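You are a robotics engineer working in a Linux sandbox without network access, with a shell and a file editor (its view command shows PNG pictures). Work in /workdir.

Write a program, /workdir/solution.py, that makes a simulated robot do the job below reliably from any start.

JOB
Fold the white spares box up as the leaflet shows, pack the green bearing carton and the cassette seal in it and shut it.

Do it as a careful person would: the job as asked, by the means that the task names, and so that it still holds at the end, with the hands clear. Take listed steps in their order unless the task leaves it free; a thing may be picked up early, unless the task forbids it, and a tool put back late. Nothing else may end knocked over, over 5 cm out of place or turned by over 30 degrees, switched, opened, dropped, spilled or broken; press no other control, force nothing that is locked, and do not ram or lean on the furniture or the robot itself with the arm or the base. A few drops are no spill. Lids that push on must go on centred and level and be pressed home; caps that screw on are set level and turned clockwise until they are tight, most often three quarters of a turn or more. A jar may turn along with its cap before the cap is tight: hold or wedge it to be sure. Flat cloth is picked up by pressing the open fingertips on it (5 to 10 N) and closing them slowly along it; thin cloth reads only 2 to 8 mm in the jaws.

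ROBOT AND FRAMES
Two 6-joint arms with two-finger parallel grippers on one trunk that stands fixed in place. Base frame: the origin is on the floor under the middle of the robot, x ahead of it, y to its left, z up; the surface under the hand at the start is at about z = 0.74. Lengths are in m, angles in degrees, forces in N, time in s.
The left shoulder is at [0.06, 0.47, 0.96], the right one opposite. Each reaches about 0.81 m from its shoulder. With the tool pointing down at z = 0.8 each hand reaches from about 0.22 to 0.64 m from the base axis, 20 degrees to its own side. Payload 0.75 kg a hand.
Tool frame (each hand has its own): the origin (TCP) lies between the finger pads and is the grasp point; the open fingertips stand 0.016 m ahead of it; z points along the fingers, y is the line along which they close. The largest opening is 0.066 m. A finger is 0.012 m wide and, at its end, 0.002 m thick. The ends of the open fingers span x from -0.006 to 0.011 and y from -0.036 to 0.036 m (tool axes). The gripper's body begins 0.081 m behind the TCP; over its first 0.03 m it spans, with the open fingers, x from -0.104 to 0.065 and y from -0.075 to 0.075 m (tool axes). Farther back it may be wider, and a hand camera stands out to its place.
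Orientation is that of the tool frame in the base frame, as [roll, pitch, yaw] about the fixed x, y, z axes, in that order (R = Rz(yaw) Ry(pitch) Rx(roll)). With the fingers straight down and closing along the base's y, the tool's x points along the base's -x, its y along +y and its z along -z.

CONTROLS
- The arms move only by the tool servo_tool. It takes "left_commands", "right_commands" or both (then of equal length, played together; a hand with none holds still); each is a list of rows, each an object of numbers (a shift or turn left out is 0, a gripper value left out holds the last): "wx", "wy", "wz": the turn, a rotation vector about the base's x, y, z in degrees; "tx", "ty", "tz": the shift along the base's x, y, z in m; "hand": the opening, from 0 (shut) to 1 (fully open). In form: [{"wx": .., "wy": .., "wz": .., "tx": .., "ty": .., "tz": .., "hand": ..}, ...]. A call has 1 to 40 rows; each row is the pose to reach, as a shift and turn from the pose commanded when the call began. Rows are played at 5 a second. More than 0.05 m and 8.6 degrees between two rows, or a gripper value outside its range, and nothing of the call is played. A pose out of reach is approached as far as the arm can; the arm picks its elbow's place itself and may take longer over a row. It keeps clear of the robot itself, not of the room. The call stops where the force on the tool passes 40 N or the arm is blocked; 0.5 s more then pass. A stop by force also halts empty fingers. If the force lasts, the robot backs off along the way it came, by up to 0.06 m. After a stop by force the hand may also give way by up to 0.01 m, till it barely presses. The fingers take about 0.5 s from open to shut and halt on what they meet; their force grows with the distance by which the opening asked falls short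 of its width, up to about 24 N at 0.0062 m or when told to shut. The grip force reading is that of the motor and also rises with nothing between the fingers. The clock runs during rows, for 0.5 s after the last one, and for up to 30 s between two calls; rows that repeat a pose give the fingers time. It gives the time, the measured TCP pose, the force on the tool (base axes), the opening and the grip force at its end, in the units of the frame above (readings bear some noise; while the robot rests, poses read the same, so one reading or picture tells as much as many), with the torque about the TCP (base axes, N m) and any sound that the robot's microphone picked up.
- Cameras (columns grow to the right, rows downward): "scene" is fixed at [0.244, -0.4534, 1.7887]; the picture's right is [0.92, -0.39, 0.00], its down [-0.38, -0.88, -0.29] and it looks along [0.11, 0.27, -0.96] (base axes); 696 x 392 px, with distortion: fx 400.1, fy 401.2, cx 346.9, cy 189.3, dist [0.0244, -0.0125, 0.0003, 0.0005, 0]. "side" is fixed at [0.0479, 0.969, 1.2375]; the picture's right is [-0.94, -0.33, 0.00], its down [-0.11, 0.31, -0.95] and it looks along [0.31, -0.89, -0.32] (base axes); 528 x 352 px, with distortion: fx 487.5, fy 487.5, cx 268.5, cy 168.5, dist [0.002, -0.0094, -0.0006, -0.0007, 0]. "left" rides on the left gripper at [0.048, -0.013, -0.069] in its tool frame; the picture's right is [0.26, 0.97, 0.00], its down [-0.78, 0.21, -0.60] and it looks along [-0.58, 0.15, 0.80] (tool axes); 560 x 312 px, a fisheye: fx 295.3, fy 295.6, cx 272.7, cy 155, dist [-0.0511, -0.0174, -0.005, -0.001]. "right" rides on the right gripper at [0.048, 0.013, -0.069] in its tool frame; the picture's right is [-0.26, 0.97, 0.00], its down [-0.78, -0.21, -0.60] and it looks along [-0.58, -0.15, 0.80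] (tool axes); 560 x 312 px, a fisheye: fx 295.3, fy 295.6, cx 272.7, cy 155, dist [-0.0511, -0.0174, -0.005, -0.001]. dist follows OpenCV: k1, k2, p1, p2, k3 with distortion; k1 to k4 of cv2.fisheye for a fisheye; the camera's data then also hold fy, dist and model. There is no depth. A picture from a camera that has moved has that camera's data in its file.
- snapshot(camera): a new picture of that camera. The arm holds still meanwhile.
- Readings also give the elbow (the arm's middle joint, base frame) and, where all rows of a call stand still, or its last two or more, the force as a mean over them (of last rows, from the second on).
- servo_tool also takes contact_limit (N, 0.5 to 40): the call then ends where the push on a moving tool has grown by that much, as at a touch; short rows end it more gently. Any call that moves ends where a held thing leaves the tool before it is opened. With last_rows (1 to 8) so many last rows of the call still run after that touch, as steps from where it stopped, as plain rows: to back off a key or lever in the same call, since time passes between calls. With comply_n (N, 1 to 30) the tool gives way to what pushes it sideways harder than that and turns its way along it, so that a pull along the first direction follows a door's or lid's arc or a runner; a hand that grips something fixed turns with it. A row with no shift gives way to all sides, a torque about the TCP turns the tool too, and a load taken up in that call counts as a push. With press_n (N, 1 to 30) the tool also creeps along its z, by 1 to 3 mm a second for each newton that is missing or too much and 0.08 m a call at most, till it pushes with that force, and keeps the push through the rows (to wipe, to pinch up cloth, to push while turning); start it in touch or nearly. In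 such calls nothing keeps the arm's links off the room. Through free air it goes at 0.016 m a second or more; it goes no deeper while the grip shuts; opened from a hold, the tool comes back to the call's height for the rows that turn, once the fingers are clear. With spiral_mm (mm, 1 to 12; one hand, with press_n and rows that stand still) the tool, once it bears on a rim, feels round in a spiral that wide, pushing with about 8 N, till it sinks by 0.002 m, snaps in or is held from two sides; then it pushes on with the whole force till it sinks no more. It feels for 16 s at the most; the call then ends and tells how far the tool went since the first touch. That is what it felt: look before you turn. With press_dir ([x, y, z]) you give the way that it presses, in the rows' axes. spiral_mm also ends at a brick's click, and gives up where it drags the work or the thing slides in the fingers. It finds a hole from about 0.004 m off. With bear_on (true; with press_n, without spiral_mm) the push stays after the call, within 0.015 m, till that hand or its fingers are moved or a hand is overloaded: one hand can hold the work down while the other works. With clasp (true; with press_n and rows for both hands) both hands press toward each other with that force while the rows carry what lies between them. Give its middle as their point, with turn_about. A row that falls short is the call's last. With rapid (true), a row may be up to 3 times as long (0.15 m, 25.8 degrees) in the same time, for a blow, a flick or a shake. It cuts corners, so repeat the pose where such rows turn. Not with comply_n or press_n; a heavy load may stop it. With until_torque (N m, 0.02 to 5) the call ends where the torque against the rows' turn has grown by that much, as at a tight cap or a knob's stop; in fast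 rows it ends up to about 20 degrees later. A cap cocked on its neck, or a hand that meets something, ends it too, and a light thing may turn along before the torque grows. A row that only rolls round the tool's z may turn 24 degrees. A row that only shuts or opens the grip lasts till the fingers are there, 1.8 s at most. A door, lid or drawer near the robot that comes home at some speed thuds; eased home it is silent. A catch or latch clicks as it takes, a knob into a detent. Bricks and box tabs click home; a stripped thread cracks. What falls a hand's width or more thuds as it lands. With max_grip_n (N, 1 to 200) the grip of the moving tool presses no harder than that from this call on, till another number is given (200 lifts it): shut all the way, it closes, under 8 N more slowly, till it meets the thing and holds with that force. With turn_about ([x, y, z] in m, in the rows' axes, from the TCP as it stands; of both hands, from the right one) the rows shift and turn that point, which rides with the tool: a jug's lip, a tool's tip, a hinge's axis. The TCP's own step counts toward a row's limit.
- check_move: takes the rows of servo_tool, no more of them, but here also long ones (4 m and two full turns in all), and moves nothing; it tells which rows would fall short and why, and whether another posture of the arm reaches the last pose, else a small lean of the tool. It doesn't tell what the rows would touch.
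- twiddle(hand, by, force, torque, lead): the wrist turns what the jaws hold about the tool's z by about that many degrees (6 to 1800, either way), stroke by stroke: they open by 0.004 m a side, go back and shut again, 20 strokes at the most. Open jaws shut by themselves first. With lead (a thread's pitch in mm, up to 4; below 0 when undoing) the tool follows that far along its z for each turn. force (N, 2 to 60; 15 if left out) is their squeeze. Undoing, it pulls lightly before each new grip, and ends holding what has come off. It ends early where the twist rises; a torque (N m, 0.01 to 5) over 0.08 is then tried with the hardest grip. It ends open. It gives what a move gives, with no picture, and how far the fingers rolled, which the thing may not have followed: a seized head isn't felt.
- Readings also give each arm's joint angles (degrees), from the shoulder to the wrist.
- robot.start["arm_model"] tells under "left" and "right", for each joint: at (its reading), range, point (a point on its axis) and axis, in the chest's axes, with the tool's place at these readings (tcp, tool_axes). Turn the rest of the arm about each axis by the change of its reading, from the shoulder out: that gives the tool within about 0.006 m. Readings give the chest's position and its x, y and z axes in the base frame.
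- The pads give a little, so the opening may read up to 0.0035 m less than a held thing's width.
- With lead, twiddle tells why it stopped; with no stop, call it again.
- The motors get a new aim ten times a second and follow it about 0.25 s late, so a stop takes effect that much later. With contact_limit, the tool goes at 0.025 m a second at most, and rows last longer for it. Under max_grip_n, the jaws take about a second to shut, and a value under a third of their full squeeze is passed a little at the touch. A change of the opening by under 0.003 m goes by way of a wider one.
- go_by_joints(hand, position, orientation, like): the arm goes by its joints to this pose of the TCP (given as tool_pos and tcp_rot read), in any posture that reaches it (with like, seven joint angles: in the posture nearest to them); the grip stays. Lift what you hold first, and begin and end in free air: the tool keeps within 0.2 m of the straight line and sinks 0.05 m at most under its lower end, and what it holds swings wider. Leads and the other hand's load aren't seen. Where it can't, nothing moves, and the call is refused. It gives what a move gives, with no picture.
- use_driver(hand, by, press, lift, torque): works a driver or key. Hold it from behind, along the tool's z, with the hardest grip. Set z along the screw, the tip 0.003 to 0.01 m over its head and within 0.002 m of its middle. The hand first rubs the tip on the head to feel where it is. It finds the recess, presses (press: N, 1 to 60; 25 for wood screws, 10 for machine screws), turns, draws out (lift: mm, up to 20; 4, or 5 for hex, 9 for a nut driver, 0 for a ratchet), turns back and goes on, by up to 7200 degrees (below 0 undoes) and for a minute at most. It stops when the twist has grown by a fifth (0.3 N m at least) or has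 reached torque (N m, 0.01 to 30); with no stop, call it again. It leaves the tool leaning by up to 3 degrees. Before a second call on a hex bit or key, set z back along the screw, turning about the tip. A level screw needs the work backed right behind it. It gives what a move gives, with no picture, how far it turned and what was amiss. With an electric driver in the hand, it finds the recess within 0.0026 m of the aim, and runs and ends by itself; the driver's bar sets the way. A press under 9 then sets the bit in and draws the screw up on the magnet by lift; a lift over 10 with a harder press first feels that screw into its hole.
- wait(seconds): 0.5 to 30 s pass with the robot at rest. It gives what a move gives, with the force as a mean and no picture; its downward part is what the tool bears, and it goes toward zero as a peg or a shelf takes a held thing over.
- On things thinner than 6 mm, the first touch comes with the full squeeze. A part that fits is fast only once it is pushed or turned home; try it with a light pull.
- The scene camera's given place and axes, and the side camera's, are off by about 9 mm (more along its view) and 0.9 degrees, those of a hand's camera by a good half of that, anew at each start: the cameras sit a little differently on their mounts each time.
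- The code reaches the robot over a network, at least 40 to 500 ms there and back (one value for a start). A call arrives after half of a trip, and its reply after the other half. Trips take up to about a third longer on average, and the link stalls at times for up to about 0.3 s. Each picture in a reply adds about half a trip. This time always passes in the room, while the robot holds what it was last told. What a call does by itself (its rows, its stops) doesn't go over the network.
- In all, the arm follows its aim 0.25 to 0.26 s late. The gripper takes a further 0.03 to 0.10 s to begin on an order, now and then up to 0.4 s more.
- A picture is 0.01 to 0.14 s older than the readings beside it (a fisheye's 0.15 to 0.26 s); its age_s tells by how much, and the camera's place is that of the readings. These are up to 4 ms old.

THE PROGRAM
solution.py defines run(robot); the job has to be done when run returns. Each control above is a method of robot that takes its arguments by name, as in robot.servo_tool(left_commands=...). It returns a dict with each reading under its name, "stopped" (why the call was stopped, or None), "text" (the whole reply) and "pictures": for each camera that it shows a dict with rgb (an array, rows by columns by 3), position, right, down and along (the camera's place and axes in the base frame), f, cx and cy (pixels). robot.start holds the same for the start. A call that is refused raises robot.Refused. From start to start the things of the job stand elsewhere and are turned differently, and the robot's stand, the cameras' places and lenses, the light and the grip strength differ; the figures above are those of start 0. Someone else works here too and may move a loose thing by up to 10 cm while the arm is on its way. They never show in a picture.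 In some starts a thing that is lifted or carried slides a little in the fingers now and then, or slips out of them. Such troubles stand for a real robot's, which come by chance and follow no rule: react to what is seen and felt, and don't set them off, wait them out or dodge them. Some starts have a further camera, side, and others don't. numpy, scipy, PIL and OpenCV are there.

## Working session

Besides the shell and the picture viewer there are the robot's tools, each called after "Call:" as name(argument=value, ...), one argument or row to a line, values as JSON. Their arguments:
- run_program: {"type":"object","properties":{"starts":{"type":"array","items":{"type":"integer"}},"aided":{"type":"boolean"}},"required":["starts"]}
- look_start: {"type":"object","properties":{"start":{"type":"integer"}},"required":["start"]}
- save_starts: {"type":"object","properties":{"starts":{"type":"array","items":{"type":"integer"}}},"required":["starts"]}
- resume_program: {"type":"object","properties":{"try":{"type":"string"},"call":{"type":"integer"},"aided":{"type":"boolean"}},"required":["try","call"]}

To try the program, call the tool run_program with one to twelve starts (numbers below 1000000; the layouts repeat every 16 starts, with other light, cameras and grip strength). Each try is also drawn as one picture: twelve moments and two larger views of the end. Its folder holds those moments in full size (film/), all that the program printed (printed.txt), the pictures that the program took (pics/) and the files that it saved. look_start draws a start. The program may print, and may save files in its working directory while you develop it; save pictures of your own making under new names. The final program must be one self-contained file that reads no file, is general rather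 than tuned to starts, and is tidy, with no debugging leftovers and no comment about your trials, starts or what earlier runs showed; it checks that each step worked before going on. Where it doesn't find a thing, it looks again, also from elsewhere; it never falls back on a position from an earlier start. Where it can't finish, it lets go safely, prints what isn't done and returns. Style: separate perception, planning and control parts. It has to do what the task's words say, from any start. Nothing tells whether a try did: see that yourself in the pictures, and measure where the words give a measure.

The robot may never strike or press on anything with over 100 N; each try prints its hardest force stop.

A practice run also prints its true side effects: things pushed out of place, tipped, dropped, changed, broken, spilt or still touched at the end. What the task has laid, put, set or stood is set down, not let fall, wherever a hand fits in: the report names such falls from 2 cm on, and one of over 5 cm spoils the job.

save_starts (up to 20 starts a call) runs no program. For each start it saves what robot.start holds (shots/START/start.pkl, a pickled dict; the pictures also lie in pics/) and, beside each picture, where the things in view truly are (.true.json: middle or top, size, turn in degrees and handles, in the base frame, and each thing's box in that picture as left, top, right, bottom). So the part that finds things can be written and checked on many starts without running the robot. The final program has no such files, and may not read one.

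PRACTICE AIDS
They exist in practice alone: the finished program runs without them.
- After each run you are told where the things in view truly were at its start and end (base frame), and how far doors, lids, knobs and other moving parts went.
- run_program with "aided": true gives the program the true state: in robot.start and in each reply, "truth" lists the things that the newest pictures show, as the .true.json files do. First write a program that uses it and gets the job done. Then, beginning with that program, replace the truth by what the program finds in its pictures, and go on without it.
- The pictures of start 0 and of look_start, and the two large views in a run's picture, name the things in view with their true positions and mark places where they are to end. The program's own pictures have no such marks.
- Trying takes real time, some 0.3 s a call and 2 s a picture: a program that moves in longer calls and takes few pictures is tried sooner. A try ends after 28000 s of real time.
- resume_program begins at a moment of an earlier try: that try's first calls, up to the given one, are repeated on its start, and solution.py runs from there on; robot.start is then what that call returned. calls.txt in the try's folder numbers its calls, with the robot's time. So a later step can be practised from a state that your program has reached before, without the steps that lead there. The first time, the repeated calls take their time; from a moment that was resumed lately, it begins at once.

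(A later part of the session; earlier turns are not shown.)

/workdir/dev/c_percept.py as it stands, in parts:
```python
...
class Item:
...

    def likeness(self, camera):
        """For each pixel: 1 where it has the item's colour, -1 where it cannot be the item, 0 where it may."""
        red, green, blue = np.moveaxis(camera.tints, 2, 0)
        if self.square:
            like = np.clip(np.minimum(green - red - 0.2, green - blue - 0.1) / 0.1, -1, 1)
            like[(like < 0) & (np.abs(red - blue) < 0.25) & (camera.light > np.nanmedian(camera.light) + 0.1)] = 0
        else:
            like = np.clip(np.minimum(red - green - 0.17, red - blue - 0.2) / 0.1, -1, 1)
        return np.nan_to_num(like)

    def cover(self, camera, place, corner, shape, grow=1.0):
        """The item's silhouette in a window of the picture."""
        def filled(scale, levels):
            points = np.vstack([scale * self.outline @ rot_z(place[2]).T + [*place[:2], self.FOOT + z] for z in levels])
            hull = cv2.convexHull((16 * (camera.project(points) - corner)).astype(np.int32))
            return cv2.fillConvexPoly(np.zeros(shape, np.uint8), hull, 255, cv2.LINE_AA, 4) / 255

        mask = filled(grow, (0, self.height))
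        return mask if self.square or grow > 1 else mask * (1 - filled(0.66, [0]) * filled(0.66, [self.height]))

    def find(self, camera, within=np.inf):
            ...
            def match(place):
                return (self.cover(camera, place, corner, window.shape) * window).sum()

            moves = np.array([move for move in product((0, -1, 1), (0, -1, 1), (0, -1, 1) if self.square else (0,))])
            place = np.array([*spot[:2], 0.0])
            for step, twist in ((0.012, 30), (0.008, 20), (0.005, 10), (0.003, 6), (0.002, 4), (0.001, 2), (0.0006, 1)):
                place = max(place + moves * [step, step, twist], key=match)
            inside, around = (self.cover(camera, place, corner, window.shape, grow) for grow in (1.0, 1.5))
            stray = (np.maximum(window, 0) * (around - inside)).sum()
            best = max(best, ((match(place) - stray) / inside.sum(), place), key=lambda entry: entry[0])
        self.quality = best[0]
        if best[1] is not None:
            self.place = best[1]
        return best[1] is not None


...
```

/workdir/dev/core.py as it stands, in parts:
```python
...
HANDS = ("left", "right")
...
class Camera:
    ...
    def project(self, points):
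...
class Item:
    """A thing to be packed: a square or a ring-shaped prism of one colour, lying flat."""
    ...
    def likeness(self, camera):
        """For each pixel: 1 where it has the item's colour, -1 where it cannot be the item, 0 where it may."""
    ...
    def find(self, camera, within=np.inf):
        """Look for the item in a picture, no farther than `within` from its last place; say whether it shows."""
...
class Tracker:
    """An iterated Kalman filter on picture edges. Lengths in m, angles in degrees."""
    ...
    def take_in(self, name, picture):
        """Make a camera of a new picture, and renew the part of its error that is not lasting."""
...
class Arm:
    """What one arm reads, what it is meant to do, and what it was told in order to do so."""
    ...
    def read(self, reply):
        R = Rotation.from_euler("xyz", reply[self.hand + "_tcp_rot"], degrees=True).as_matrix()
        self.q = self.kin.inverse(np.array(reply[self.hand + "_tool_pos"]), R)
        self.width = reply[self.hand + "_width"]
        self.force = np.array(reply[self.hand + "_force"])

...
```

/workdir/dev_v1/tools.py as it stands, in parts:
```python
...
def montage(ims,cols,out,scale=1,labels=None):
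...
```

```bash
cd /workdir; cat dev/dbg.py dev/fake.py dev/tools.py dev/build.py tmp/t1.py; ls runs | tail -5; ls tmp
```

```text
# ---- development aids
import pickle, time
np.set_printoptions(precision=4,suppress=True,linewidth=170)
TRUE={'front wall':'front','wall top':'rim','inner wall':'inner','back wall':'back','lid':'lid','lid flap':'flap','left side':'far','right side':'near','left front ear':'far front ear','right front ear':'near front ear','left back ear':'far back ear','right back ear':'near back ear','left lid wing':'far wing','right lid wing':'near wing'}
def things(o):
    t=o.get('truth',[]); return t['things'] if isinstance(t,dict) else t
def true_angles(o): return {TRUE[t['name'][17:]]:t['now'] for t in things(o) if t['name'][17:] in TRUE}
def true_box(o):
    for t in things(o):
        if t['name']=='white spares box': return np.array([*t['centre'],wrap(t['yaw']-180),t['tilt']])
def short(n): return ''.join(w[0] for w in n.split()) if ' ' in n else n
def overlay(tr,cam,scale=1):
    im=cv2.resize(cam.rgb[...,::-1].copy(),None,fx=scale,fy=scale,interpolation=cv2.INTER_CUBIC)
    idx,px,mark,w=cam.marks
    for u,a,m in zip(px,cam.agree,mark): cv2.circle(im,tuple(((u+.5)*scale-.5).round().astype(int)),1,{'outline':(0,255,0),'line':(255,255,0),'shade':(255,0,0)}[m] if a else (0,0,255),-1 if scale>1 else 0)
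    return im
class Logged:
    def __init__(s,robot,n=0): s.r=robot; s.start=robot.start; s.Refused=robot.Refused; s.n=n; s.log=[]
    def __getattr__(s,name):
        def f(**k):
            o=getattr(s.r,name)(**k); s.n+=1
            if name!='check_move' and (o.get('stopped') or any(w in o['text'] for w in('sound','reach','heard','click'))): print('   !',s.n,(o.get('stopped') or '')[:80],[l[:90] for l in o['text'].split('\n') if not l.startswith(('left_','right_','chest','time','stop')) and 'joints allow' not in l])
            return o
        return f
import glob,os
_fit=Tracker.fit_box
VERB=[1]
def _fit2(s,cam,reach,without=()):
    r=_fit(s,cam,reach,without)
    if VERB[0]:
        n=CUR[0].motion.robot.n if CUR else 0
        if VERB[0]>1 or r[1]<0.6: print(f'   {n} fit {cam.name} {r[0]} {r[1]:.2f}')
        cv2.imwrite(f'ov_{n:03d}_{cam.name}.jpg',overlay(s,cam,2))
    return r
Tracker.fit_box=_fit2
CUR=[]
def save(c,tag):
    rb=c.motion.robot; rep=c.motion.reply; c.motion.robot=c.motion.reply=None
    pickle.dump((c,rb.n),open(f'ck_{tag}.pkl','wb')); c.motion.robot,c.motion.reply=rb,rep; print(f'== {tag} at call {rb.n}')
class _U(pickle.Unpickler):
    def find_class(s,m,n): return globals()[n] if n in globals() and not m.startswith(('numpy','scipy','builtins')) else super().find_class(m,n)
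def _dumps_ok():
    import sys,types
    m=Tracker.__module__
    if m not in sys.modules or not hasattr(sys.modules[m],'Tracker'):
        mod=types.ModuleType('solx'); mod.__dict__.update(globals()); sys.modules['solx']=mod
        for v in list(globals().values()):
            if isinstance(v,type) and v.__module__==m: v.__module__='solx'
def begin(robot,cls,ck=None):
    _dumps_ok(); CUR.clear()
    if ck:
        run_,tag=ck; c,n=_U(open(glob.glob(f'/workdir/runs/{run_}*/ck_{tag}.pkl')[0],'rb')).load(); c.__class__=cls
        c.motion.robot=Logged(robot,n); c.motion.reply=robot.start
        for a in c.arms.values():
            if hasattr(a,'bias'): print('   old bias',a.bias.round(1)); a.told=a.kin.forward(a.kin.inverse(*a.told)+a.bias)[:2]; del a.bias
    else: c=cls(Logged(robot))
    CUR.append(c); return c
def where(c,tag='',hands=HANDS):
    s=f'{c.motion.robot.n:3d} {tag}'
    for h in hands:
        p=c.plan.local(c.motion.pose(h)[0]); a=c.plan.local(c.motion.aim(h)[0]); s+=f' | {h[0]} {p.round(1)} e{(p-a).round(1)} F{c.arms[h].force.round()} w{c.arms[h].width*1e3:.0f}'
    A=true_angles(c.motion.reply); b=true_box(c.motion.reply)
    if A: s+=' '+' '.join(f'{short(k)}={v:.0f}' for k,v in sorted(A.items()) if abs(v-SHOWN.get(k,0))>1.6)+(f' [{b[0]*1e3:.0f} {b[1]*1e3:.0f} {b[2]*1e3:.0f} {b[3]:.0f} {b[4]:.0f}]' if b is not None else '')
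    SHOWN.update({k:v for k,v in A.items() if abs(v-SHOWN.get(k,0))>1.6}); print(s)
SHOWN={}
def tell(c,tag='',cam='scene'):
    o=c.motion.call('snapshot',camera=cam); A=true_angles(o); b=true_box(o)
    print(f'{c.motion.robot.n:3d} {tag} TRUE',{short(k):v for k,v in sorted(A.items()) if abs(v)>1.6},b); return A,b
def gap(c,L,R,wl=0.,wr=FULL_OPEN):
    B=[]
    for h,(tip,Rm),w in(('left',L,wl),('right',R,wr)):
        b=hand_balls(h,w); B.append(np.c_[tip+(b[:,:3]-[0,0,TIP_AHEAD])@Rm.T,b[:,3]])
    return (np.linalg.norm(B[0][:,None,:3]-B[1][None,:,:3],axis=2)-B[0][:,None,3]-B[1][None,:,3]).min()
def sync(c,cam='scene'):
    A,b=tell(c,'sync',cam)
    if not hasattr(c,'off'): c.off=c.tracker.x[[0,1,5]]-b[[0,1,3]]; print('   offset',c.off)
    c.tracker.x[[0,1,5]]=b[[0,1,3]]+c.off
    for k,v in A.items(): c.tracker.expect(k,v,1)
Cell.note=lambda c,tag,hands=HANDS: where(c,tag,hands)
_choose=Planner.choose
def _choose2(s,hand,options,*a,**k):
    t=time.time()
    try: r=_choose(s,hand,options,*a,**k)
    except GiveUp:
        print('    choose',hand,'failed',s.least_room)
        other=np.vstack([s.other_balls(hand,w) for w in (a[0] if a else k.get('others',(None,)))])
        res=sorted(((min(rs:=[s.room(hand,s.joints(hand,w),w.width,other,f,True) for w,f in p]),i,rs,p) for i,(_,_,p) in enumerate(options)),key=lambda e:-e[0])
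        for _,i,rs,p in res[:3]:
            j=int(np.argmin(rs)); print('      option',i,np.round(rs),'worst q',s.joints(hand,p[j][0]).round(),'tip',s.local(p[j][0].tip).round())
        raise
    w=s.least_room
    if callable(r): r0=r; d=r.__defaults__; print(f'    choose {hand} room {w:.0f} {d}'); return r
    way=r if isinstance(r,Way) else r[0] if isinstance(r,(list,tuple)) and isinstance(r[0],Way) else None
    d=''
    if way is not None:
        R=s.axes().T@way.R; d=f'tip {s.local(way.tip).round()} tilt {np.degrees(np.arccos(-R[2,2])):.0f} to {bearing_of(R[:,2]):.0f} bracket {bearing_of(-R[:,0]):.0f}'
    print(f'    choose {hand} room {w:.0f} {d} ({time.time()-t:.1f}s)'); return r
Planner.choose=_choose2
def auto(fn,cls,ck=None):
    def run(robot):
        c=begin(robot,cls,ck)
        try: fn(c)
        except GiveUp as e: print('GIVEUP',e)
        finally: save(c,'end')
    return run
"""Kinematic stand-in for the robot: checks plans offline. usage: fake.py  (runs solution.py's main with a perfect robot)"""
import sys,pickle,runpy,numpy as np,os
from scipy.spatial.transform import Rotation
os.chdir('/workdir/tmp')
G={'__name__':'solx'}; import types; mod=types.ModuleType('solx'); sys.modules['solx']=mod; G=mod.__dict__
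exec(compile(open('/workdir/solution.py').read(),'solution.py','exec'),G)
class Fake:
    class Refused(Exception): pass
    def __init__(s): s.start=pickle.load(open('/workdir/shots/11/start.pkl','rb')); s.rep={k:v for k,v in s.start.items() if k!='truth'}; s.rep['text']=''; s.rep['stopped']=None
    def __getattr__(s,name):
        return lambda **k: s.rep
def call(m,name,**k):
    m.robot.n+=1; m.reply=m.robot.r.rep; return m.reply
def send(m,plans,options):
    m.robot.n+=1
    for h,p in plans.items():
        a=m.arms[h]; a.aim,a.lag,a.aim_width,a.push,a.told=p[-1]; a.q=a.aim.copy(); a.width=a.aim_width
    return True
G['Motion'].call=call; G['Motion'].send=send
G['sync']=lambda c,*a,**k:None; G['tell']=lambda *a,**k:None; G['save']=lambda *a:None
G['Cell'].note=lambda *a,**k:None
def cal(c):
    c.tracker.x[[0,1,5]]=eval(os.environ.get('BOX','[0.476,-0.253,-9]'))
    c.motion.go(**{h:[c.plan.park(h)] for h in G['HANDS']})
G['Cell'].calibrate=cal
_b=G['begin']
def begin(robot,cls,ck=None):
    c=_b(robot,cls,ck); c.motion.reply=robot.rep; return c
G['begin']=begin
G['run'](Fake())
import json,glob,os,pickle,sys
import numpy as np,cv2
sys.path.insert(0,'/workdir/dev')
from base import *
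def rundir(n): return glob.glob(f'/workdir/runs/{int(n):03d}_*')[0]
def loadcam(path):
    d=json.load(open(path[:-4]+'.json')); d['rgb']=cv2.imread(path)[...,::-1].copy(); return Cam(d)
def pics(n,cam='*'): return sorted(glob.glob(rundir(n)+f'/pics/*_{cam}.png'))
def montage(ims,cols,out,scale=1,labels=None):
    ims=[cv2.imread(i) if isinstance(i,str) else i for i in ims]
    ims=[cv2.resize(i,None,fx=scale,fy=scale,interpolation=cv2.INTER_CUBIC if scale>1 else cv2.INTER_AREA) for i in ims]
    H=max(i.shape[0] for i in ims); W=max(i.shape[1] for i in ims); rows=-(-len(ims)//cols)
    M=np.zeros((rows*H,cols*W,3),np.uint8)
    for k,i in enumerate(ims):
        y,x=k//cols*H,k%cols*W; M[y:y+i.shape[0],x:x+i.shape[1]]=i
        if labels: cv2.putText(M,str(labels[k]),(x+4,y+16),0,0.5,(0,255,255),1)
    cv2.imwrite(out,M)
if __name__=='__main__':
    n=sys.argv[1]; cam=sys.argv[2]; cols=int(sys.argv[3]); sc=float(sys.argv[4]); P=pics(n,cam)
    if len(sys.argv)>5: P=eval('P['+sys.argv[5]+']')
    montage(P,cols,'/workdir/tmp/a.png',sc,[os.path.basename(p)[:-4] for p in P])
import sys,glob
parts=sorted(glob.glob('/workdir/dev/[a-f]_*.py'))
src=''.join(open(p).read() for p in parts)
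open('/workdir/dev/core.py','w').write(src)
if len(sys.argv)>1 and sys.argv[1]=='final': open('/workdir/solution.py','w').write(src.rstrip()+'\n')
elif len(sys.argv)>1: open('/workdir/solution.py','w').write(src+open('/workdir/dev/dbg.py').read()+open(sys.argv[1]).read())
import sys; sys.path.insert(0,'dev')
from tools import *
from core import *
import time
np.set_printoptions(precision=3,suppress=True,linewidth=170)
for s in range(16):
    st=pickle.load(open(f'shots/{s}/start.pkl','rb')); T={}
    for q in glob.glob(f'shots/{s}/pics/*.true.json'):
        j=json.load(open(q)); T.update({t['name']:t for t in (j['things'] if isinstance(j,dict) else j)})
    arms={h:Arm(h,st) for h in HANDS}; tr=Tracker(arms); cam=tr.take_in('scene',st['pictures']['scene'])
    t=time.time(); tr.table_edge=find_table_edge(cam); tr.x[PLACE]=.43,-.15,0
    tr.forget(PLACE,tr.search_table(cam,np.arange(-180,180,3)),[.1,.1,20]); t1=time.time()-t
    i,a=tr.fit_box([cam],.02); b=T['white spares box']; off=tr.x[:2]-b['centre'][:2]
    tray=find_tray(cam); out=f'{s} edge {tr.table_edge:.3f} box {off*1000} {wrap(tr.x[5]-b["yaw"]-180):.1f} {a.mean():.2f} {t1:.1f}s tray {tray[2][:2] if tray else None}'
    for it in (Item('green bearing carton',.056,.02,True),Item('cassette seal',.053,.016,False)):
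        t=time.time()
        if it.find(cam): out+=f' | {((it.place[:2]-T[it.name]["centre"][:2]-off)*1000).round()} {(it.place[2]-T[it.name]["yaw"]+45)%90-45 if it.square else 0:.0f} q{it.quality:.2f} {time.time()-t:.1f}s'
        else: out+=' | none'
    print(out)
042_start11
043_start11
044_start11
045_start11
046_start11
a.png
cal.py
fing.py
fr.py
lay.py
m0.png
m1.png
m2.png
m3.png
pnp.py
rect.py
sagfit.py
t1.py
tips.py
x.py
x_pack.py
```

```bash
cd /workdir; cat > tmp/t2.py <<'E'
import sys; sys.path.insert(0,'dev')
from tools import *
from core import *
np.set_printoptions(precision=2,suppress=True,linewidth=170)
ims=[]
for s in range(16):
    st=pickle.load(open(f'shots/{s}/start.pkl','rb')); T={}
    for q in glob.glob(f'shots/{s}/pics/*.true.json'):
        j=json.load(open(q)); T.update({t['name']:t for t in (j['things'] if isinstance(j,dict) else j)})
    arms={h:Arm(h,st) for h in HANDS}; tr=Tracker(arms); cam=tr.take_in('scene',st['pictures']['scene'])
    out=f'{s}'
    for n in ('green bearing carton','cassette seal'):
        c=np.array(T[n]['centre']); u=cam.project(c).round().astype(int)
        w=cam.tints[u[1]-12:u[1]+13,u[0]-12:u[0]+13].reshape(-1,3)
        if n[0]=='g': k=np.argsort(np.nan_to_num(w[:,0],nan=9))[:25]
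        else: k=np.argsort(-np.nan_to_num(w[:,0],nan=-9))[:25]
        out+=f' | {c} {w[k].mean(0)} hid {np.isnan(w[:,0]).mean():.2f}'
        ims.append(cv2.resize(cam.rgb[u[1]-20:u[1]+20,u[0]-20:u[0]+20,::-1].copy(),(160,160),interpolation=cv2.INTER_NEAREST))
    print(out)
montage(ims,8,'tmp/a.png')
E
python dev/build.py; python tmp/t2.py
```

```text
0 | [0.37 0.18 0.75] [-0.52  0.    0.13] hid 0.00 | [0.41 0.09 0.75] [0.35 0.   0.18] hid 0.00
1 | [0.39 0.27 0.75] [nan nan nan] hid 1.00 | [0.45 0.2  0.75] [0.16 0.   0.18] hid 0.08
2 | [0.59 0.23 0.75] [-0.41  0.    0.27] hid 0.00 | [0.5  0.28 0.75] [0.22 0.   0.07] hid 0.60
3 | [0.39 0.12 0.75] [-0.44  0.    0.28] hid 0.75 | [0.49 0.1  0.75] [0.2  0.   0.07] hid 0.69
4 | [0.51 0.3  0.75] [-0.46  0.    0.31] hid 0.06 | [0.41 0.3  0.75] [0.17 0.   0.1 ] hid 0.75
5 | [0.5  0.26 0.75] [-0.35  0.    0.59] hid 0.00 | [0.41 0.29 0.75] [0.21 0.   0.11] hid 0.03
6 | [0.45 0.35 0.75] [-0.48  0.    0.45] hid 0.00 | [0.35 0.36 0.75] [0.27 0.   0.19] hid 0.00
7 | [0.58 0.17 0.75] [-0.57  0.    0.35] hid 0.00 | [0.51 0.24 0.75] [0.25 0.   0.07] hid 0.00
8 | [0.63 0.25 0.75] [-0.56  0.    0.25] hid 0.00 | [0.55 0.31 0.75] [0.31 0.   0.07] hid 0.01
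9 | [0.54 0.29 0.75] [-0.45  0.    0.24] hid 0.00 | [0.45 0.28 0.75] [0.36 0.   0.08] hid 0.43
10 | [0.47 0.18 0.75] [-0.51  0.   -0.29] hid 0.34 | [0.57 0.2  0.75] [nan nan nan] hid 0.99
11 | [0.41 0.09 0.75] [-0.65  0.    0.14] hid 0.26 | [0.44 0.18 0.75] [nan nan nan] hid 0.96
12 | [0.55 0.2  0.75] [-0.49  0.   -0.08] hid 0.61 | [0.45 0.19 0.75] [-0.06  0.    0.38] hid 0.91
13 | [0.46 0.1  0.75] [-0.43  0.   -0.23] hid 0.79 | [0.52 0.17 0.75] [0.24 0.   0.08] hid 0.59
14 | [0.44 0.08 0.75] [-0.51  0.   -0.04] hid 0.40 | [0.36 0.13 0.75] [0.26 0.   0.14] hid 0.07
15 | [0.61 0.3  0.75] [-0.5   0.   -0.29] hid 0.00 | [0.6  0.2  0.75] [0.24 0.   0.06] hid 0.00
```

View /workdir/tmp/a.png

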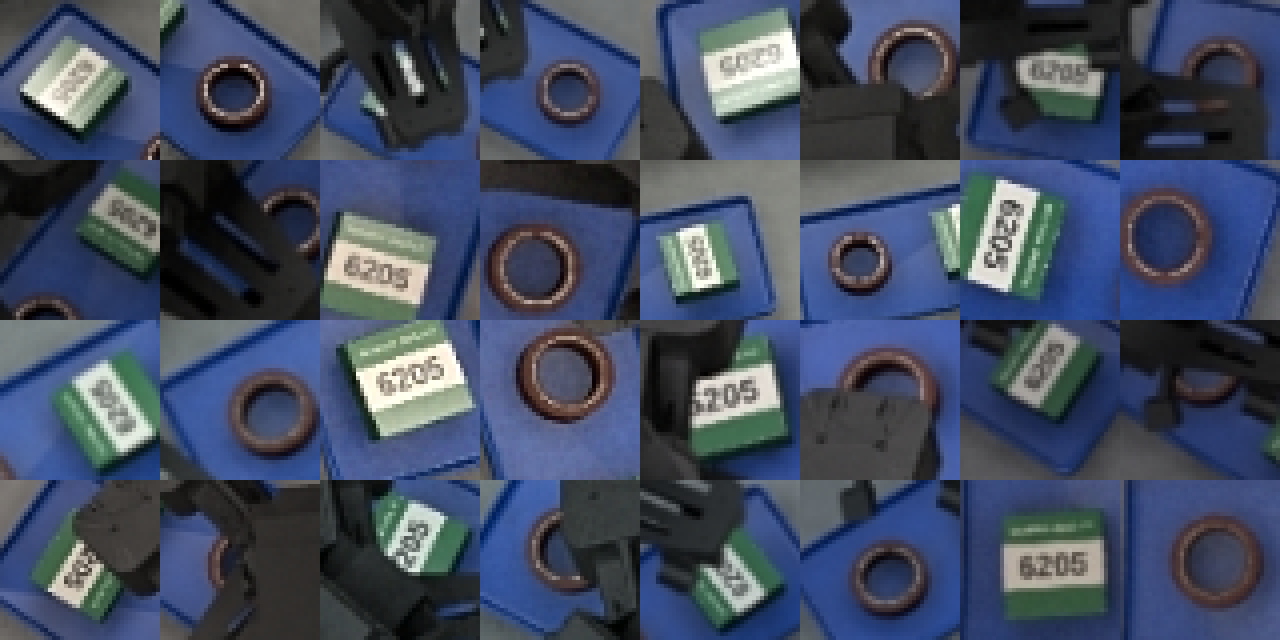

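```bash
cd /workdir; cat > tmp/t2.py <<'E'
import sys; sys.path.insert(0,'dev')
from tools import *
from core import *
np.set_printoptions(precision=2,suppress=True,linewidth=200)
ims=[]
for s in (0,5,8,15):
    st=pickle.load(open(f'shots/{s}/start.pkl','rb')); T={}
    for q in glob.glob(f'shots/{s}/pics/*.true.json'):
        j=json.load(open(q)); T.update({t['name']:t for t in (j['things'] if isinstance(j,dict) else j)})
    arms={h:Arm(h,st) for h in HANDS}; tr=Tracker(arms); cam=tr.take_in('scene',st['pictures']['scene'])
    for it in (Item('green bearing carton',.056,.02,True),Item('cassette seal',.053,.016,False)):
        c=np.array(T[it.name]['centre']); u=cam.project(c).round().astype(int)
        sl=np.s_[u[1]-20:u[1]+20,u[0]-20:u[0]+20]
        L=it.likeness(cam)
        for a in (cam.rgb[sl][...,::-1], (cam.tints[sl][...,0]*250+128), (cam.tints[sl][...,2]*250+128), L[sl]*127+128):
            a=np.clip(np.nan_to_num(a),0,255).astype(np.uint8)
            if a.ndim==2: a=np.dstack([a]*3)
            ims.append(cv2.resize(a.copy(),(160,160),interpolation=cv2.INTER_NEAREST))
        print(s,it.find(cam),it.quality,it.place)
montage(ims,8,'tmp/a.png')
E
python tmp/t2.py
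```

```text
0 False 0.25 None
0 False 0.25 None
5 False 0.25 None
5 False 0.25 None
8 False 0.25 None
8 False 0.25 None
15 False 0.25 None
15 False 0.25 None
```

View /workdir/tmp/a.png

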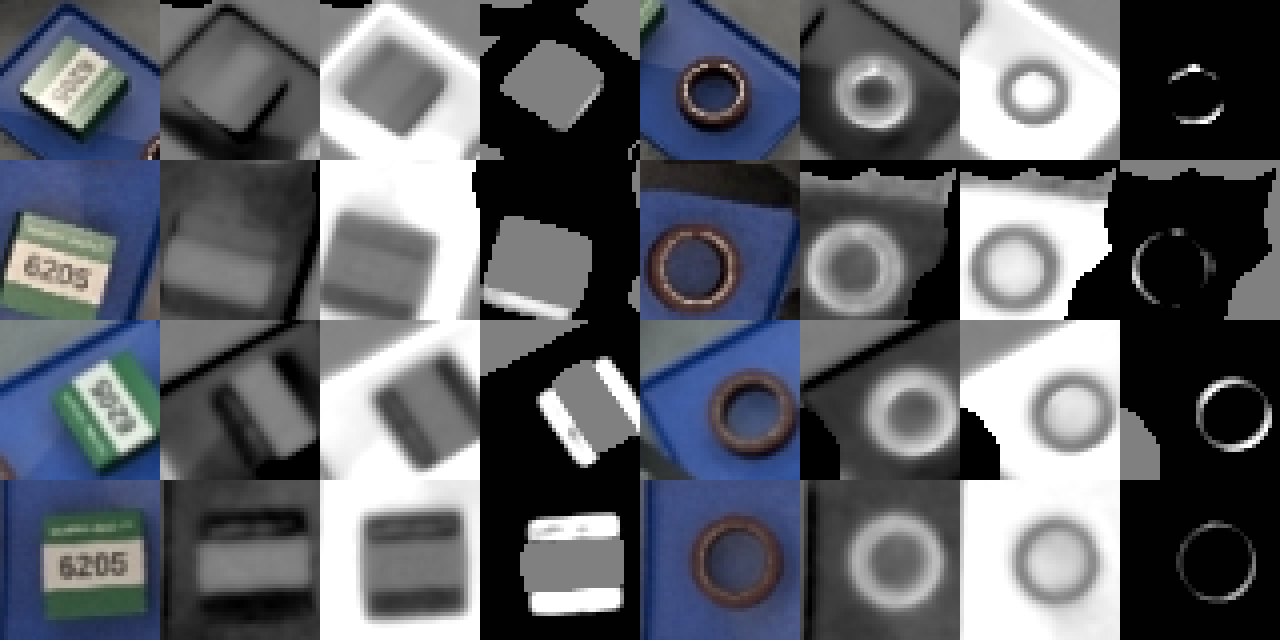

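```bash
cd /workdir; python - <<'E'
s=open('dev/c_percept.py').read()
a=s.index('    def likeness(self, camera):'); b=s.index('    def cover(self')
s=s[:a]+'''    def likeness(self, camera):
        """For each pixel: 1 where it has the item's colour, -1 where it cannot be the item, between where it may."""
        red, _, blue = np.moveaxis(camera.tints, 2, 0)
        bright = np.clip((camera.light - np.nanmedian(camera.light)) / 0.3, -1, 1)
        green, brown = np.minimum(-red - 0.08, -blue - 0.02) / 0.06, (red - 0.08 - 0.06 * np.maximum(bright, 0)) / 0.08
        own, other = np.clip([green, brown] if self.square else [brown, green], 0, 1)
        other = np.maximum(other, np.clip((blue - 0.3) / 0.2, 0, 1))
        grey = 0.3 * bright if self.square else -0.4 - 0.6 * bright
        return np.nan_to_num(own + (1 - own) * (grey * (1 - other) - other))

'''+s[b:]
s=s.replace("stray = (np.maximum(window, 0) * (around - inside)).sum()","stray = ((window > 0.5) * (around - inside)).sum()")
open('dev/c_percept.py','w').write(s)
E
python dev/build.py; python tmp/t2.py; python tmp/t1.py; ls runs/042*/pics runs/041*/pics
```

```text
0 True 0.33541709991476915 [ 0.36  0.18 32.  ]
0 False 0.25 None
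5 True 0.4324215713126749 [  0.51   0.24 -16.  ]
5 True 0.31270652689924344 [0.42 0.27 0.  ]
8 True 0.4394818841449045 [  0.63   0.23 -34.  ]
8 True 0.3076515373483102 [0.55 0.29 0.  ]
15 True 0.5244757371972419 [ 0.6  0.3 -1. ]
15 True 0.5409028814237432 [0.59 0.21 0.  ]
0 edge 0.236 box [-11.842 -16.913] -0.0 0.96 0.7s tray [0.058 0.109] | [2. 6.] -1 q0.32 0.0s | none
1 edge 0.244 box [-0.228 -5.591] -0.4 0.99 0.7s tray [0.059 0.107] | none | none
2 edge 0.232 box [-11.739  -7.466] -0.5 1.00 0.8s tray [0.058 0.075] | [ 6. -2.] -1 q0.29 0.0s | none
3 edge 0.248 box [-2.299 -8.156] -0.2 1.00 0.8s tray [0.058 0.107] | none | none
4 edge 0.268 box [ 14.324 -23.642] -0.8 1.00 0.8s tray [0.059 0.093] | [ 7. -0.] -5 q0.41 0.0s | none
5 edge 0.260 box [13.528 -8.488] 0.3 1.00 0.8s tray [0.058 0.105] | [-1. -0.] 0 q0.41 0.0s | [ 0. -2.] 0 q0.28 0.1s
6 edge 0.232 box [-12.802  -1.891] 1.8 1.00 0.8s tray [0.059 0.108] | [ 257. -862.] 3 q0.43 0.1s | none
7 edge 0.260 box [ 8.132 -2.44 ] -0.7 1.00 0.8s tray [0.058 0.108] | [ 1. -3.] 0 q0.53 0.0s | [ 1. -1.] 0 q0.37 0.0s
8 edge 0.296 box [ -6.69  -10.963] 0.1 0.97 0.8s tray [0.059 0.106] | [ 4. -0.] -1 q0.43 0.0s | [ 2. -4.] 0 q0.29 0.0s
9 edge 0.276 box [-10.68    3.447] -0.2 0.99 0.8s tray [0.107 0.059] | [-3.  1.] 0 q0.42 0.0s | none
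10 edge 0.236 box [-4.772 -4.666] -1.3 1.00 0.8s tray [0.104 0.041] | none | none
11 edge 0.268 box [9.77  5.049] 0.1 1.00 0.8s tray [0.062 0.057] | none | none
12 edge 0.288 box [-9.751 -4.621] -0.9 0.93 0.8s tray [0.047 0.083] | none | none
13 edge 0.336 box [-9.815 -1.823] -1.4 0.99 0.8s tray [0.037 0.063] | none | none
14 edge 0.236 box [-5.153 -2.324] 0.1 1.00 0.8s tray [0.059 0.107] | [4. 4.] 0 q0.33 0.0s | none
15 edge 0.284 box [-7.286  8.006] -0.3 0.99 0.9s tray [0.108 0.058] | [ 1. -3.] 3 q0.50 0.0s | [-0. -2.] 0 q0.47 0.0s
runs/041_start11/pics:
396_scene.json
396_scene.png
405_scene.json
405_scene.png
414_scene.json
414_scene.png
435_scene.json
435_scene.png

runs/042_start11/pics:
397_scene.json
397_scene.png
409_scene.json
409_scene.png
420_scene.json
420_scene.png
444_scene.json
444_scene.png
457_scene.json
457_scene.png
```

View /workdir/tmp/a.png

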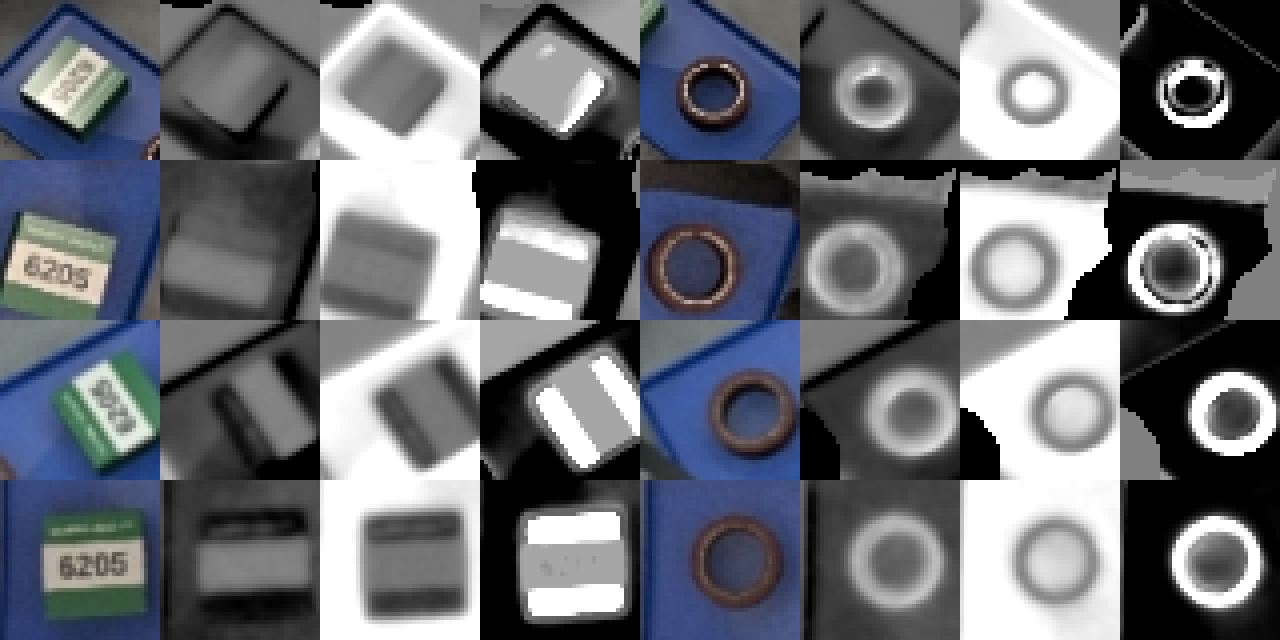

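```bash
cd /workdir; ls runs/035*/ ; grep -l click runs/0[2-4]*/printed.txt; for r in 031 034 035; do echo "--- $r"; f=$(ls runs/${r}_*/solution.py 2>/dev/null); [ -n "$f" ] && awk '/^def auto/{p=1} p' $f | tail -n +8; done; cat tmp/x.py
```

```text
calls.txt
ck_end.pkl
film
film.png
pics
printed.txt
solution.py
runs/035_start11/printed.txt
--- 031
def main(c):
    sync(c); plan=c.plan
    c.shift_box(np.array([.41,-.24,0])); sync(c)
    c.travel('right',plan.park('right')); save(c,'st2')
    for ears,spots in((('far back ear','near back ear','far front ear'),[(-70,190),(-60,135)]),(('near front ear',),[(70,192),(40,192)])):
        ways=c.plan_ear(ears[-1],'right',[plan.park('left')])
        c.press(12,left=plan.pin('left',[plan.at(*p,TOP) for p in spots],[None]+ways[::3]))
        for ear in ears: c.fold_ear(ear,'right')
        c.let_go('left'); sync(c)
    c.travel('left',plan.park('left')); save(c,'ears')
    c.raise_front(); c.tracker.expect('front',50,5)
    c.travel('left',plan.park('left')); sync(c)
    c.slide_held(c.grip,np.array([.375,-.13,0]))
    c.travel('right',plan.park('right')); sync(c); save(c,'st3')
    c.roll_over()
run=auto(main,Cell,('026','end'))
--- 034
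def main(c):
    plan=c.plan
    c.travel('left',plan.park('left')); sync(c)
    c.shift_box(np.array([.375,-.13,8])); sync(c)
    for k,v in (('front',52),('rim',23),('inner',67)): c.tracker.expect(k,v,2)
    c.roll_over(); c.picture('left'); c.picture('right'); save(c,'shut'); c.roll_off()
run=auto(main,Cell,('033','end'))
--- 035
def main(c):
    plan,m=c.plan,c.motion
    for k,v in (('front',90),('rim',58),('inner',121),('near',88),('far',88)): c.tracker.expect(k,v,2)
    c.let_go('right',by=0.06*EZ)
    way=plan.pin('right',[plan.at(x,96.5,56.5) for x in (55,70,85,-55,-70,-85)])
    c.hover('right',way)
    m.move(speed=.04,right=[Way(way.tip)]); c.note('touch')
    for f in (8,14,19,23):
        if not m.move(right=[Way(push=-f*EZ)]): break
        c.note(f'p{f}')
    for w in (.004,.006,.008,.010):
        m.move(left=[Way(width=w),Way(),Way()]); c.note(f'w{w} {m.reply["left_grasp_force"]}')
    m.move(left=[Way(width=0),Way(),Way()]); c.note('shut')
    c.roll_off()
run=auto(main,Cell,('034','shut'))
def main(c):
    plan,m=c.plan,c.motion
    c.lower_lid(); save(c,'cup')
    c.tuck_flap(); save(c,'tucked')
    m.move(left=[Way(push=-12*EZ)]); c.note('press'); m.call('wait',seconds=10); tell(c)
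    c.let_go('right',by=plan.axes()@[0,-.03,.04]); c.note('right off'); m.call('wait',seconds=10); tell(c)
    c.let_go('left',by=.05*EZ); c.note('off'); tell(c)
    for k,v in (('back',88),('lid',90),('flap',90)): c.tracker.expect(k,v,2)
    for h in HANDS: c.travel(h,plan.park(h))
    m.call('wait',seconds=30); tell(c);m.call('wait',seconds=30); tell(c)
run=auto(main,Cell,('042','packed'))
```

```bash
cd /workdir; cut -c1-210 runs/034*/printed.txt | head -40; echo; cut -c1-210 runs/035*/printed.txt | head -30; python -c "
import pickle;s=pickle.load(open('shots/11/start.pkl','rb'));print(s['arm_model']['left']['range']); print(s.keys())"
```

```text
207 sync TRUE {'far': 81.3, 'fbe': 75.9, 'ffe': 80.7, 'front': 52.3, 'inner': 67.4, 'near': 82.7, 'nbe': 84.2, 'nfe': 82.7, 'rim': 23.6} [ 0.37  -0.166  0.742  0.     0.   ]
    choose right room 6 tip [99. 20. 19.] tilt 4 to 180 bracket 90 (0.0s)
217 sync TRUE {'far': 81.1, 'fbe': 75.9, 'ffe': 80.3, 'front': 51.1, 'inner': 67.2, 'near': 82.5, 'nbe': 84.1, 'nfe': 82.6, 'rim': 23.5} [ 0.384 -0.125  0.742  8.     0.   ]
    choose left room 7 tip [  2. 142.  57.] tilt 29 to -75 bracket 180 (0.0s)
    choose right room 12 tip [  2. -39.   3.] tilt 12 to 35 bracket -55 (0.1s)
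227 roll | l [  2.3 104.8  46.6] e[ 0.3  0.4 -1.5] F[-4.  9.  3.] w60 far=79 fbe=76 ffe=94 front=77 inner=73 near=81 nbe=84 nfe=87 rim=26 [383 -125 741 8 0]
228 roll | l [ 3.1 90.3 37.4] e[1.2 0.6 1.6] F[-7. 10. 11.] w60 far=85 fbe=76 ffe=114 front=91 inner=74 near=81 nbe=84 nfe=96 rim=27 [383 -125 741 8 0]
229 roll | l [ 3.3 84.6 37. ] e[ 1.6 -2.4 10.4] F[-6. 13. 21.] w53 far=86 fbe=76 ffe=114 front=91 inner=75 near=81 nbe=84 nfe=96 rim=28 [383 -125 741 8 0]
230 roll | l [ 2.5 87.7 22.9] e[ 1.3 -0.2  0.7] F[-1.  4. 11.] w41 far=86 fbe=76 ffe=90 front=90 inner=102 near=84 nbe=84 nfe=91 rim=30 [383 -126 741 8 0]
231 roll | l [ 1.7 89.7 20.1] e[ 1.1 -0.8  1.8] F[-5. 12. 11.] w31 far=85 fbe=76 ffe=90 front=89 inner=108 near=85 nbe=84 nfe=89 rim=36 [383 -126 741 8 0]
232 roll | l [ 1.4 92.9 18.2] e[ 1.2 -2.7  2.8] F[-4. 12.  8.] w23 far=86 fbe=76 ffe=90 front=89 inner=113 near=86 nbe=84 nfe=90 rim=43 [383 -126 741 8 0]
233 roll | l [ 1.5 98.6 15.1] e[ 1.4 -0.   1.3] F[-5. 16.  9.] w9 far=88 fbe=76 ffe=90 front=91 inner=123 near=88 nbe=84 nfe=90 rim=55 [383 -126 741 8 0]
234 shut | l [ 1.5 98.8 14.8] e[1.5 0.2 1. ] F[-8. 16.  8.] w8 far=88 fbe=76 ffe=90 front=90 inner=121 near=88 nbe=84 nfe=90 rim=58 [383 -126 741 8 0]
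== shut at call 236
238 free | l [  4.1 100.9  68.5] e[3.2 2.7 3.1] F[ 0.  0. -5.] w50 | r [ -0.7 -57.3  59. ] e[ 3.4 -5.4  5.6] F[-0. -0. -6.] w0 far=81 fbe=76 ffe=81 front=52 inner=70 near=83 nbe=84 nfe=83 rim=30 [382 -125 741 8
== end at call 238

    choose right room -0 tip [ 87. 100.  60.] tilt 43 to 91 bracket 33 (0.8s)
242 touch | l [-1.1 95.8 14.8] e[-1.1 -2.8  1. ] F[-0.  6.  8.] w8 | r [ 86.1 100.   62.8] e[-1.2  0.   3.2] F[1. 0. 3.] w0 far=88 fbe=76 ffe=90 front=90 inner=120 near=88 nbe=84 nfe=90 rim=60 [381 -130 742 8 0
243 p8 | l [-2.5 94.8 14.6] e[-2.5 -3.9  0.8] F[-0.  4.  6.] w8 | r [82.6 99.7 61.2] e[-4.7 -0.2  1.5] F[ 3.  3. 14.] w0 far=88 fbe=76 ffe=90 front=90 inner=120 near=88 nbe=84 nfe=90 rim=60 [380 -131 742 8 0]
244 p14 | l [-4.  93.8 14.7] e[-4.  -4.8  0.9] F[-0.  3.  5.] w8 | r [81.2 98.4 60.9] e[-6.1 -1.5  1.3] F[ 3.  8. 21.] w0 far=88 fbe=76 ffe=90 front=90 inner=119 near=88 nbe=84 nfe=90 rim=60 [378 -132 741 8 0]
245 p19 | l [-4.1 93.6 14.6] e[-4.1 -5.   0.8] F[0. 3. 5.] w8 | r [80.7 98.2 60.4] e[-6.6 -1.7  0.8] F[ 3. 11. 28.] w0 far=88 fbe=76 ffe=90 front=90 inner=119 near=88 nbe=84 nfe=90 rim=60 [378 -132 741 8 0]
246 p23 | l [-4.2 93.3 14.8] e[-4.3 -5.4  1. ] F[1. 3. 4.] w8 | r [80.4 97.7 60.1] e[-7.  -2.2  0.5] F[ 8. 15. 35.] w0 far=88 fbe=76 ffe=90 front=90 inner=119 near=88 nbe=84 nfe=90 rim=61 [377 -132 741 7 0]
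247 w0.004 18.7 | l [-4.4 93.2 14.7] e[-4.4 -5.4  0.9] F[0. 3. 6.] w8 | r [80.3 97.6 60.1] e[-7.  -2.3  0.4] F[ 8. 16. 34.] w0 far=88 fbe=76 ffe=90 front=90 inner=119 near=88 nbe=84 nfe=90 rim=61 [377 -133 741 
248 w0.006 11.3 | l [-4.4 93.1 14.5] e[-4.4 -5.5  0.7] F[-2.  6.  4.] w9 | r [80.1 97.3 59.9] e[-7.2 -2.6  0.3] F[ 8. 14. 34.] w0 far=88 fbe=76 ffe=90 front=90 inner=117 near=88 nbe=84 nfe=90 rim=63 [377 -133 7
249 w0.008 5.3 | l [-4.6 93.  13.6] e[-4.7 -5.6 -0.2] F[-2.  7.  3.] w9 | r [80.  97.1 59.6] e[-7.4 -2.8 -0. ] F[ 4. 12. 34.] w0 far=88 fbe=76 ffe=90 front=90 inner=110 near=88 nbe=84 nfe=90 rim=70 [377 -133 74
   ! 250  ['heard: click, click']
250 w0.01 0.6 | l [-11.7  92.4   9.6] e[-11.7  -6.3  -4.2] F[1. 0. 2.] w10 | r [79.5 95.9 59. ] e[-7.8 -4.  -0.6] F[ 4. 11. 34.] w0 far=89 fbe=76 ffe=90 front=90 inner=100 near=89 nbe=84 nfe=90 rim=80 [377 -133
251 shut | l [-11.7  92.3   9.5] e[-11.7  -6.3  -4.3] F[ 0. -1.  4.] w8 | r [79.  95.7 58.9] e[-8.3 -4.3 -0.7] F[ 6. 11. 34.] w0 far=89 fbe=76 ffe=90 front=90 inner=100 near=89 nbe=84 nfe=90 rim=80 [377 -134 74
253 free | l [  3.6 102.5  62.9] e[2.5 1.4 4.3] F[ 0. -1. -6.] w50 | r [ 81.5  96.6 112.2] e[2.5 1.2 3.4] F[-0.  1. -6.] w0 far=89 fbe=76 ffe=90 front=90 inner=97 near=89 nbe=84 nfe=90 rim=82 [375 -138 741 7 0]
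== end at call 253
[[-175.0, 175.0], [-104.0, 70.0], [0.0, 0.0], [2.0, 178.0], [-175.0, 175.0], [-105.0, 126.0], [-175.0, 175.0]]
dict_keys(['stopped', 'text', 'time_s', 'left_tool_pos', 'left_tcp_rot', 'left_force', 'left_torque', 'left_width', 'left_grasp_force', 'left_joint angles', 'left_elbow', 'right_tool_pos', 'right_tcp_rot', 'right_force', 'right_torque', 'right_width', 'right_grasp_force', 'right_joint angles', 'right_elbow', 'chest position', 'chest axes', 'pictures', 'arm_model'])
```

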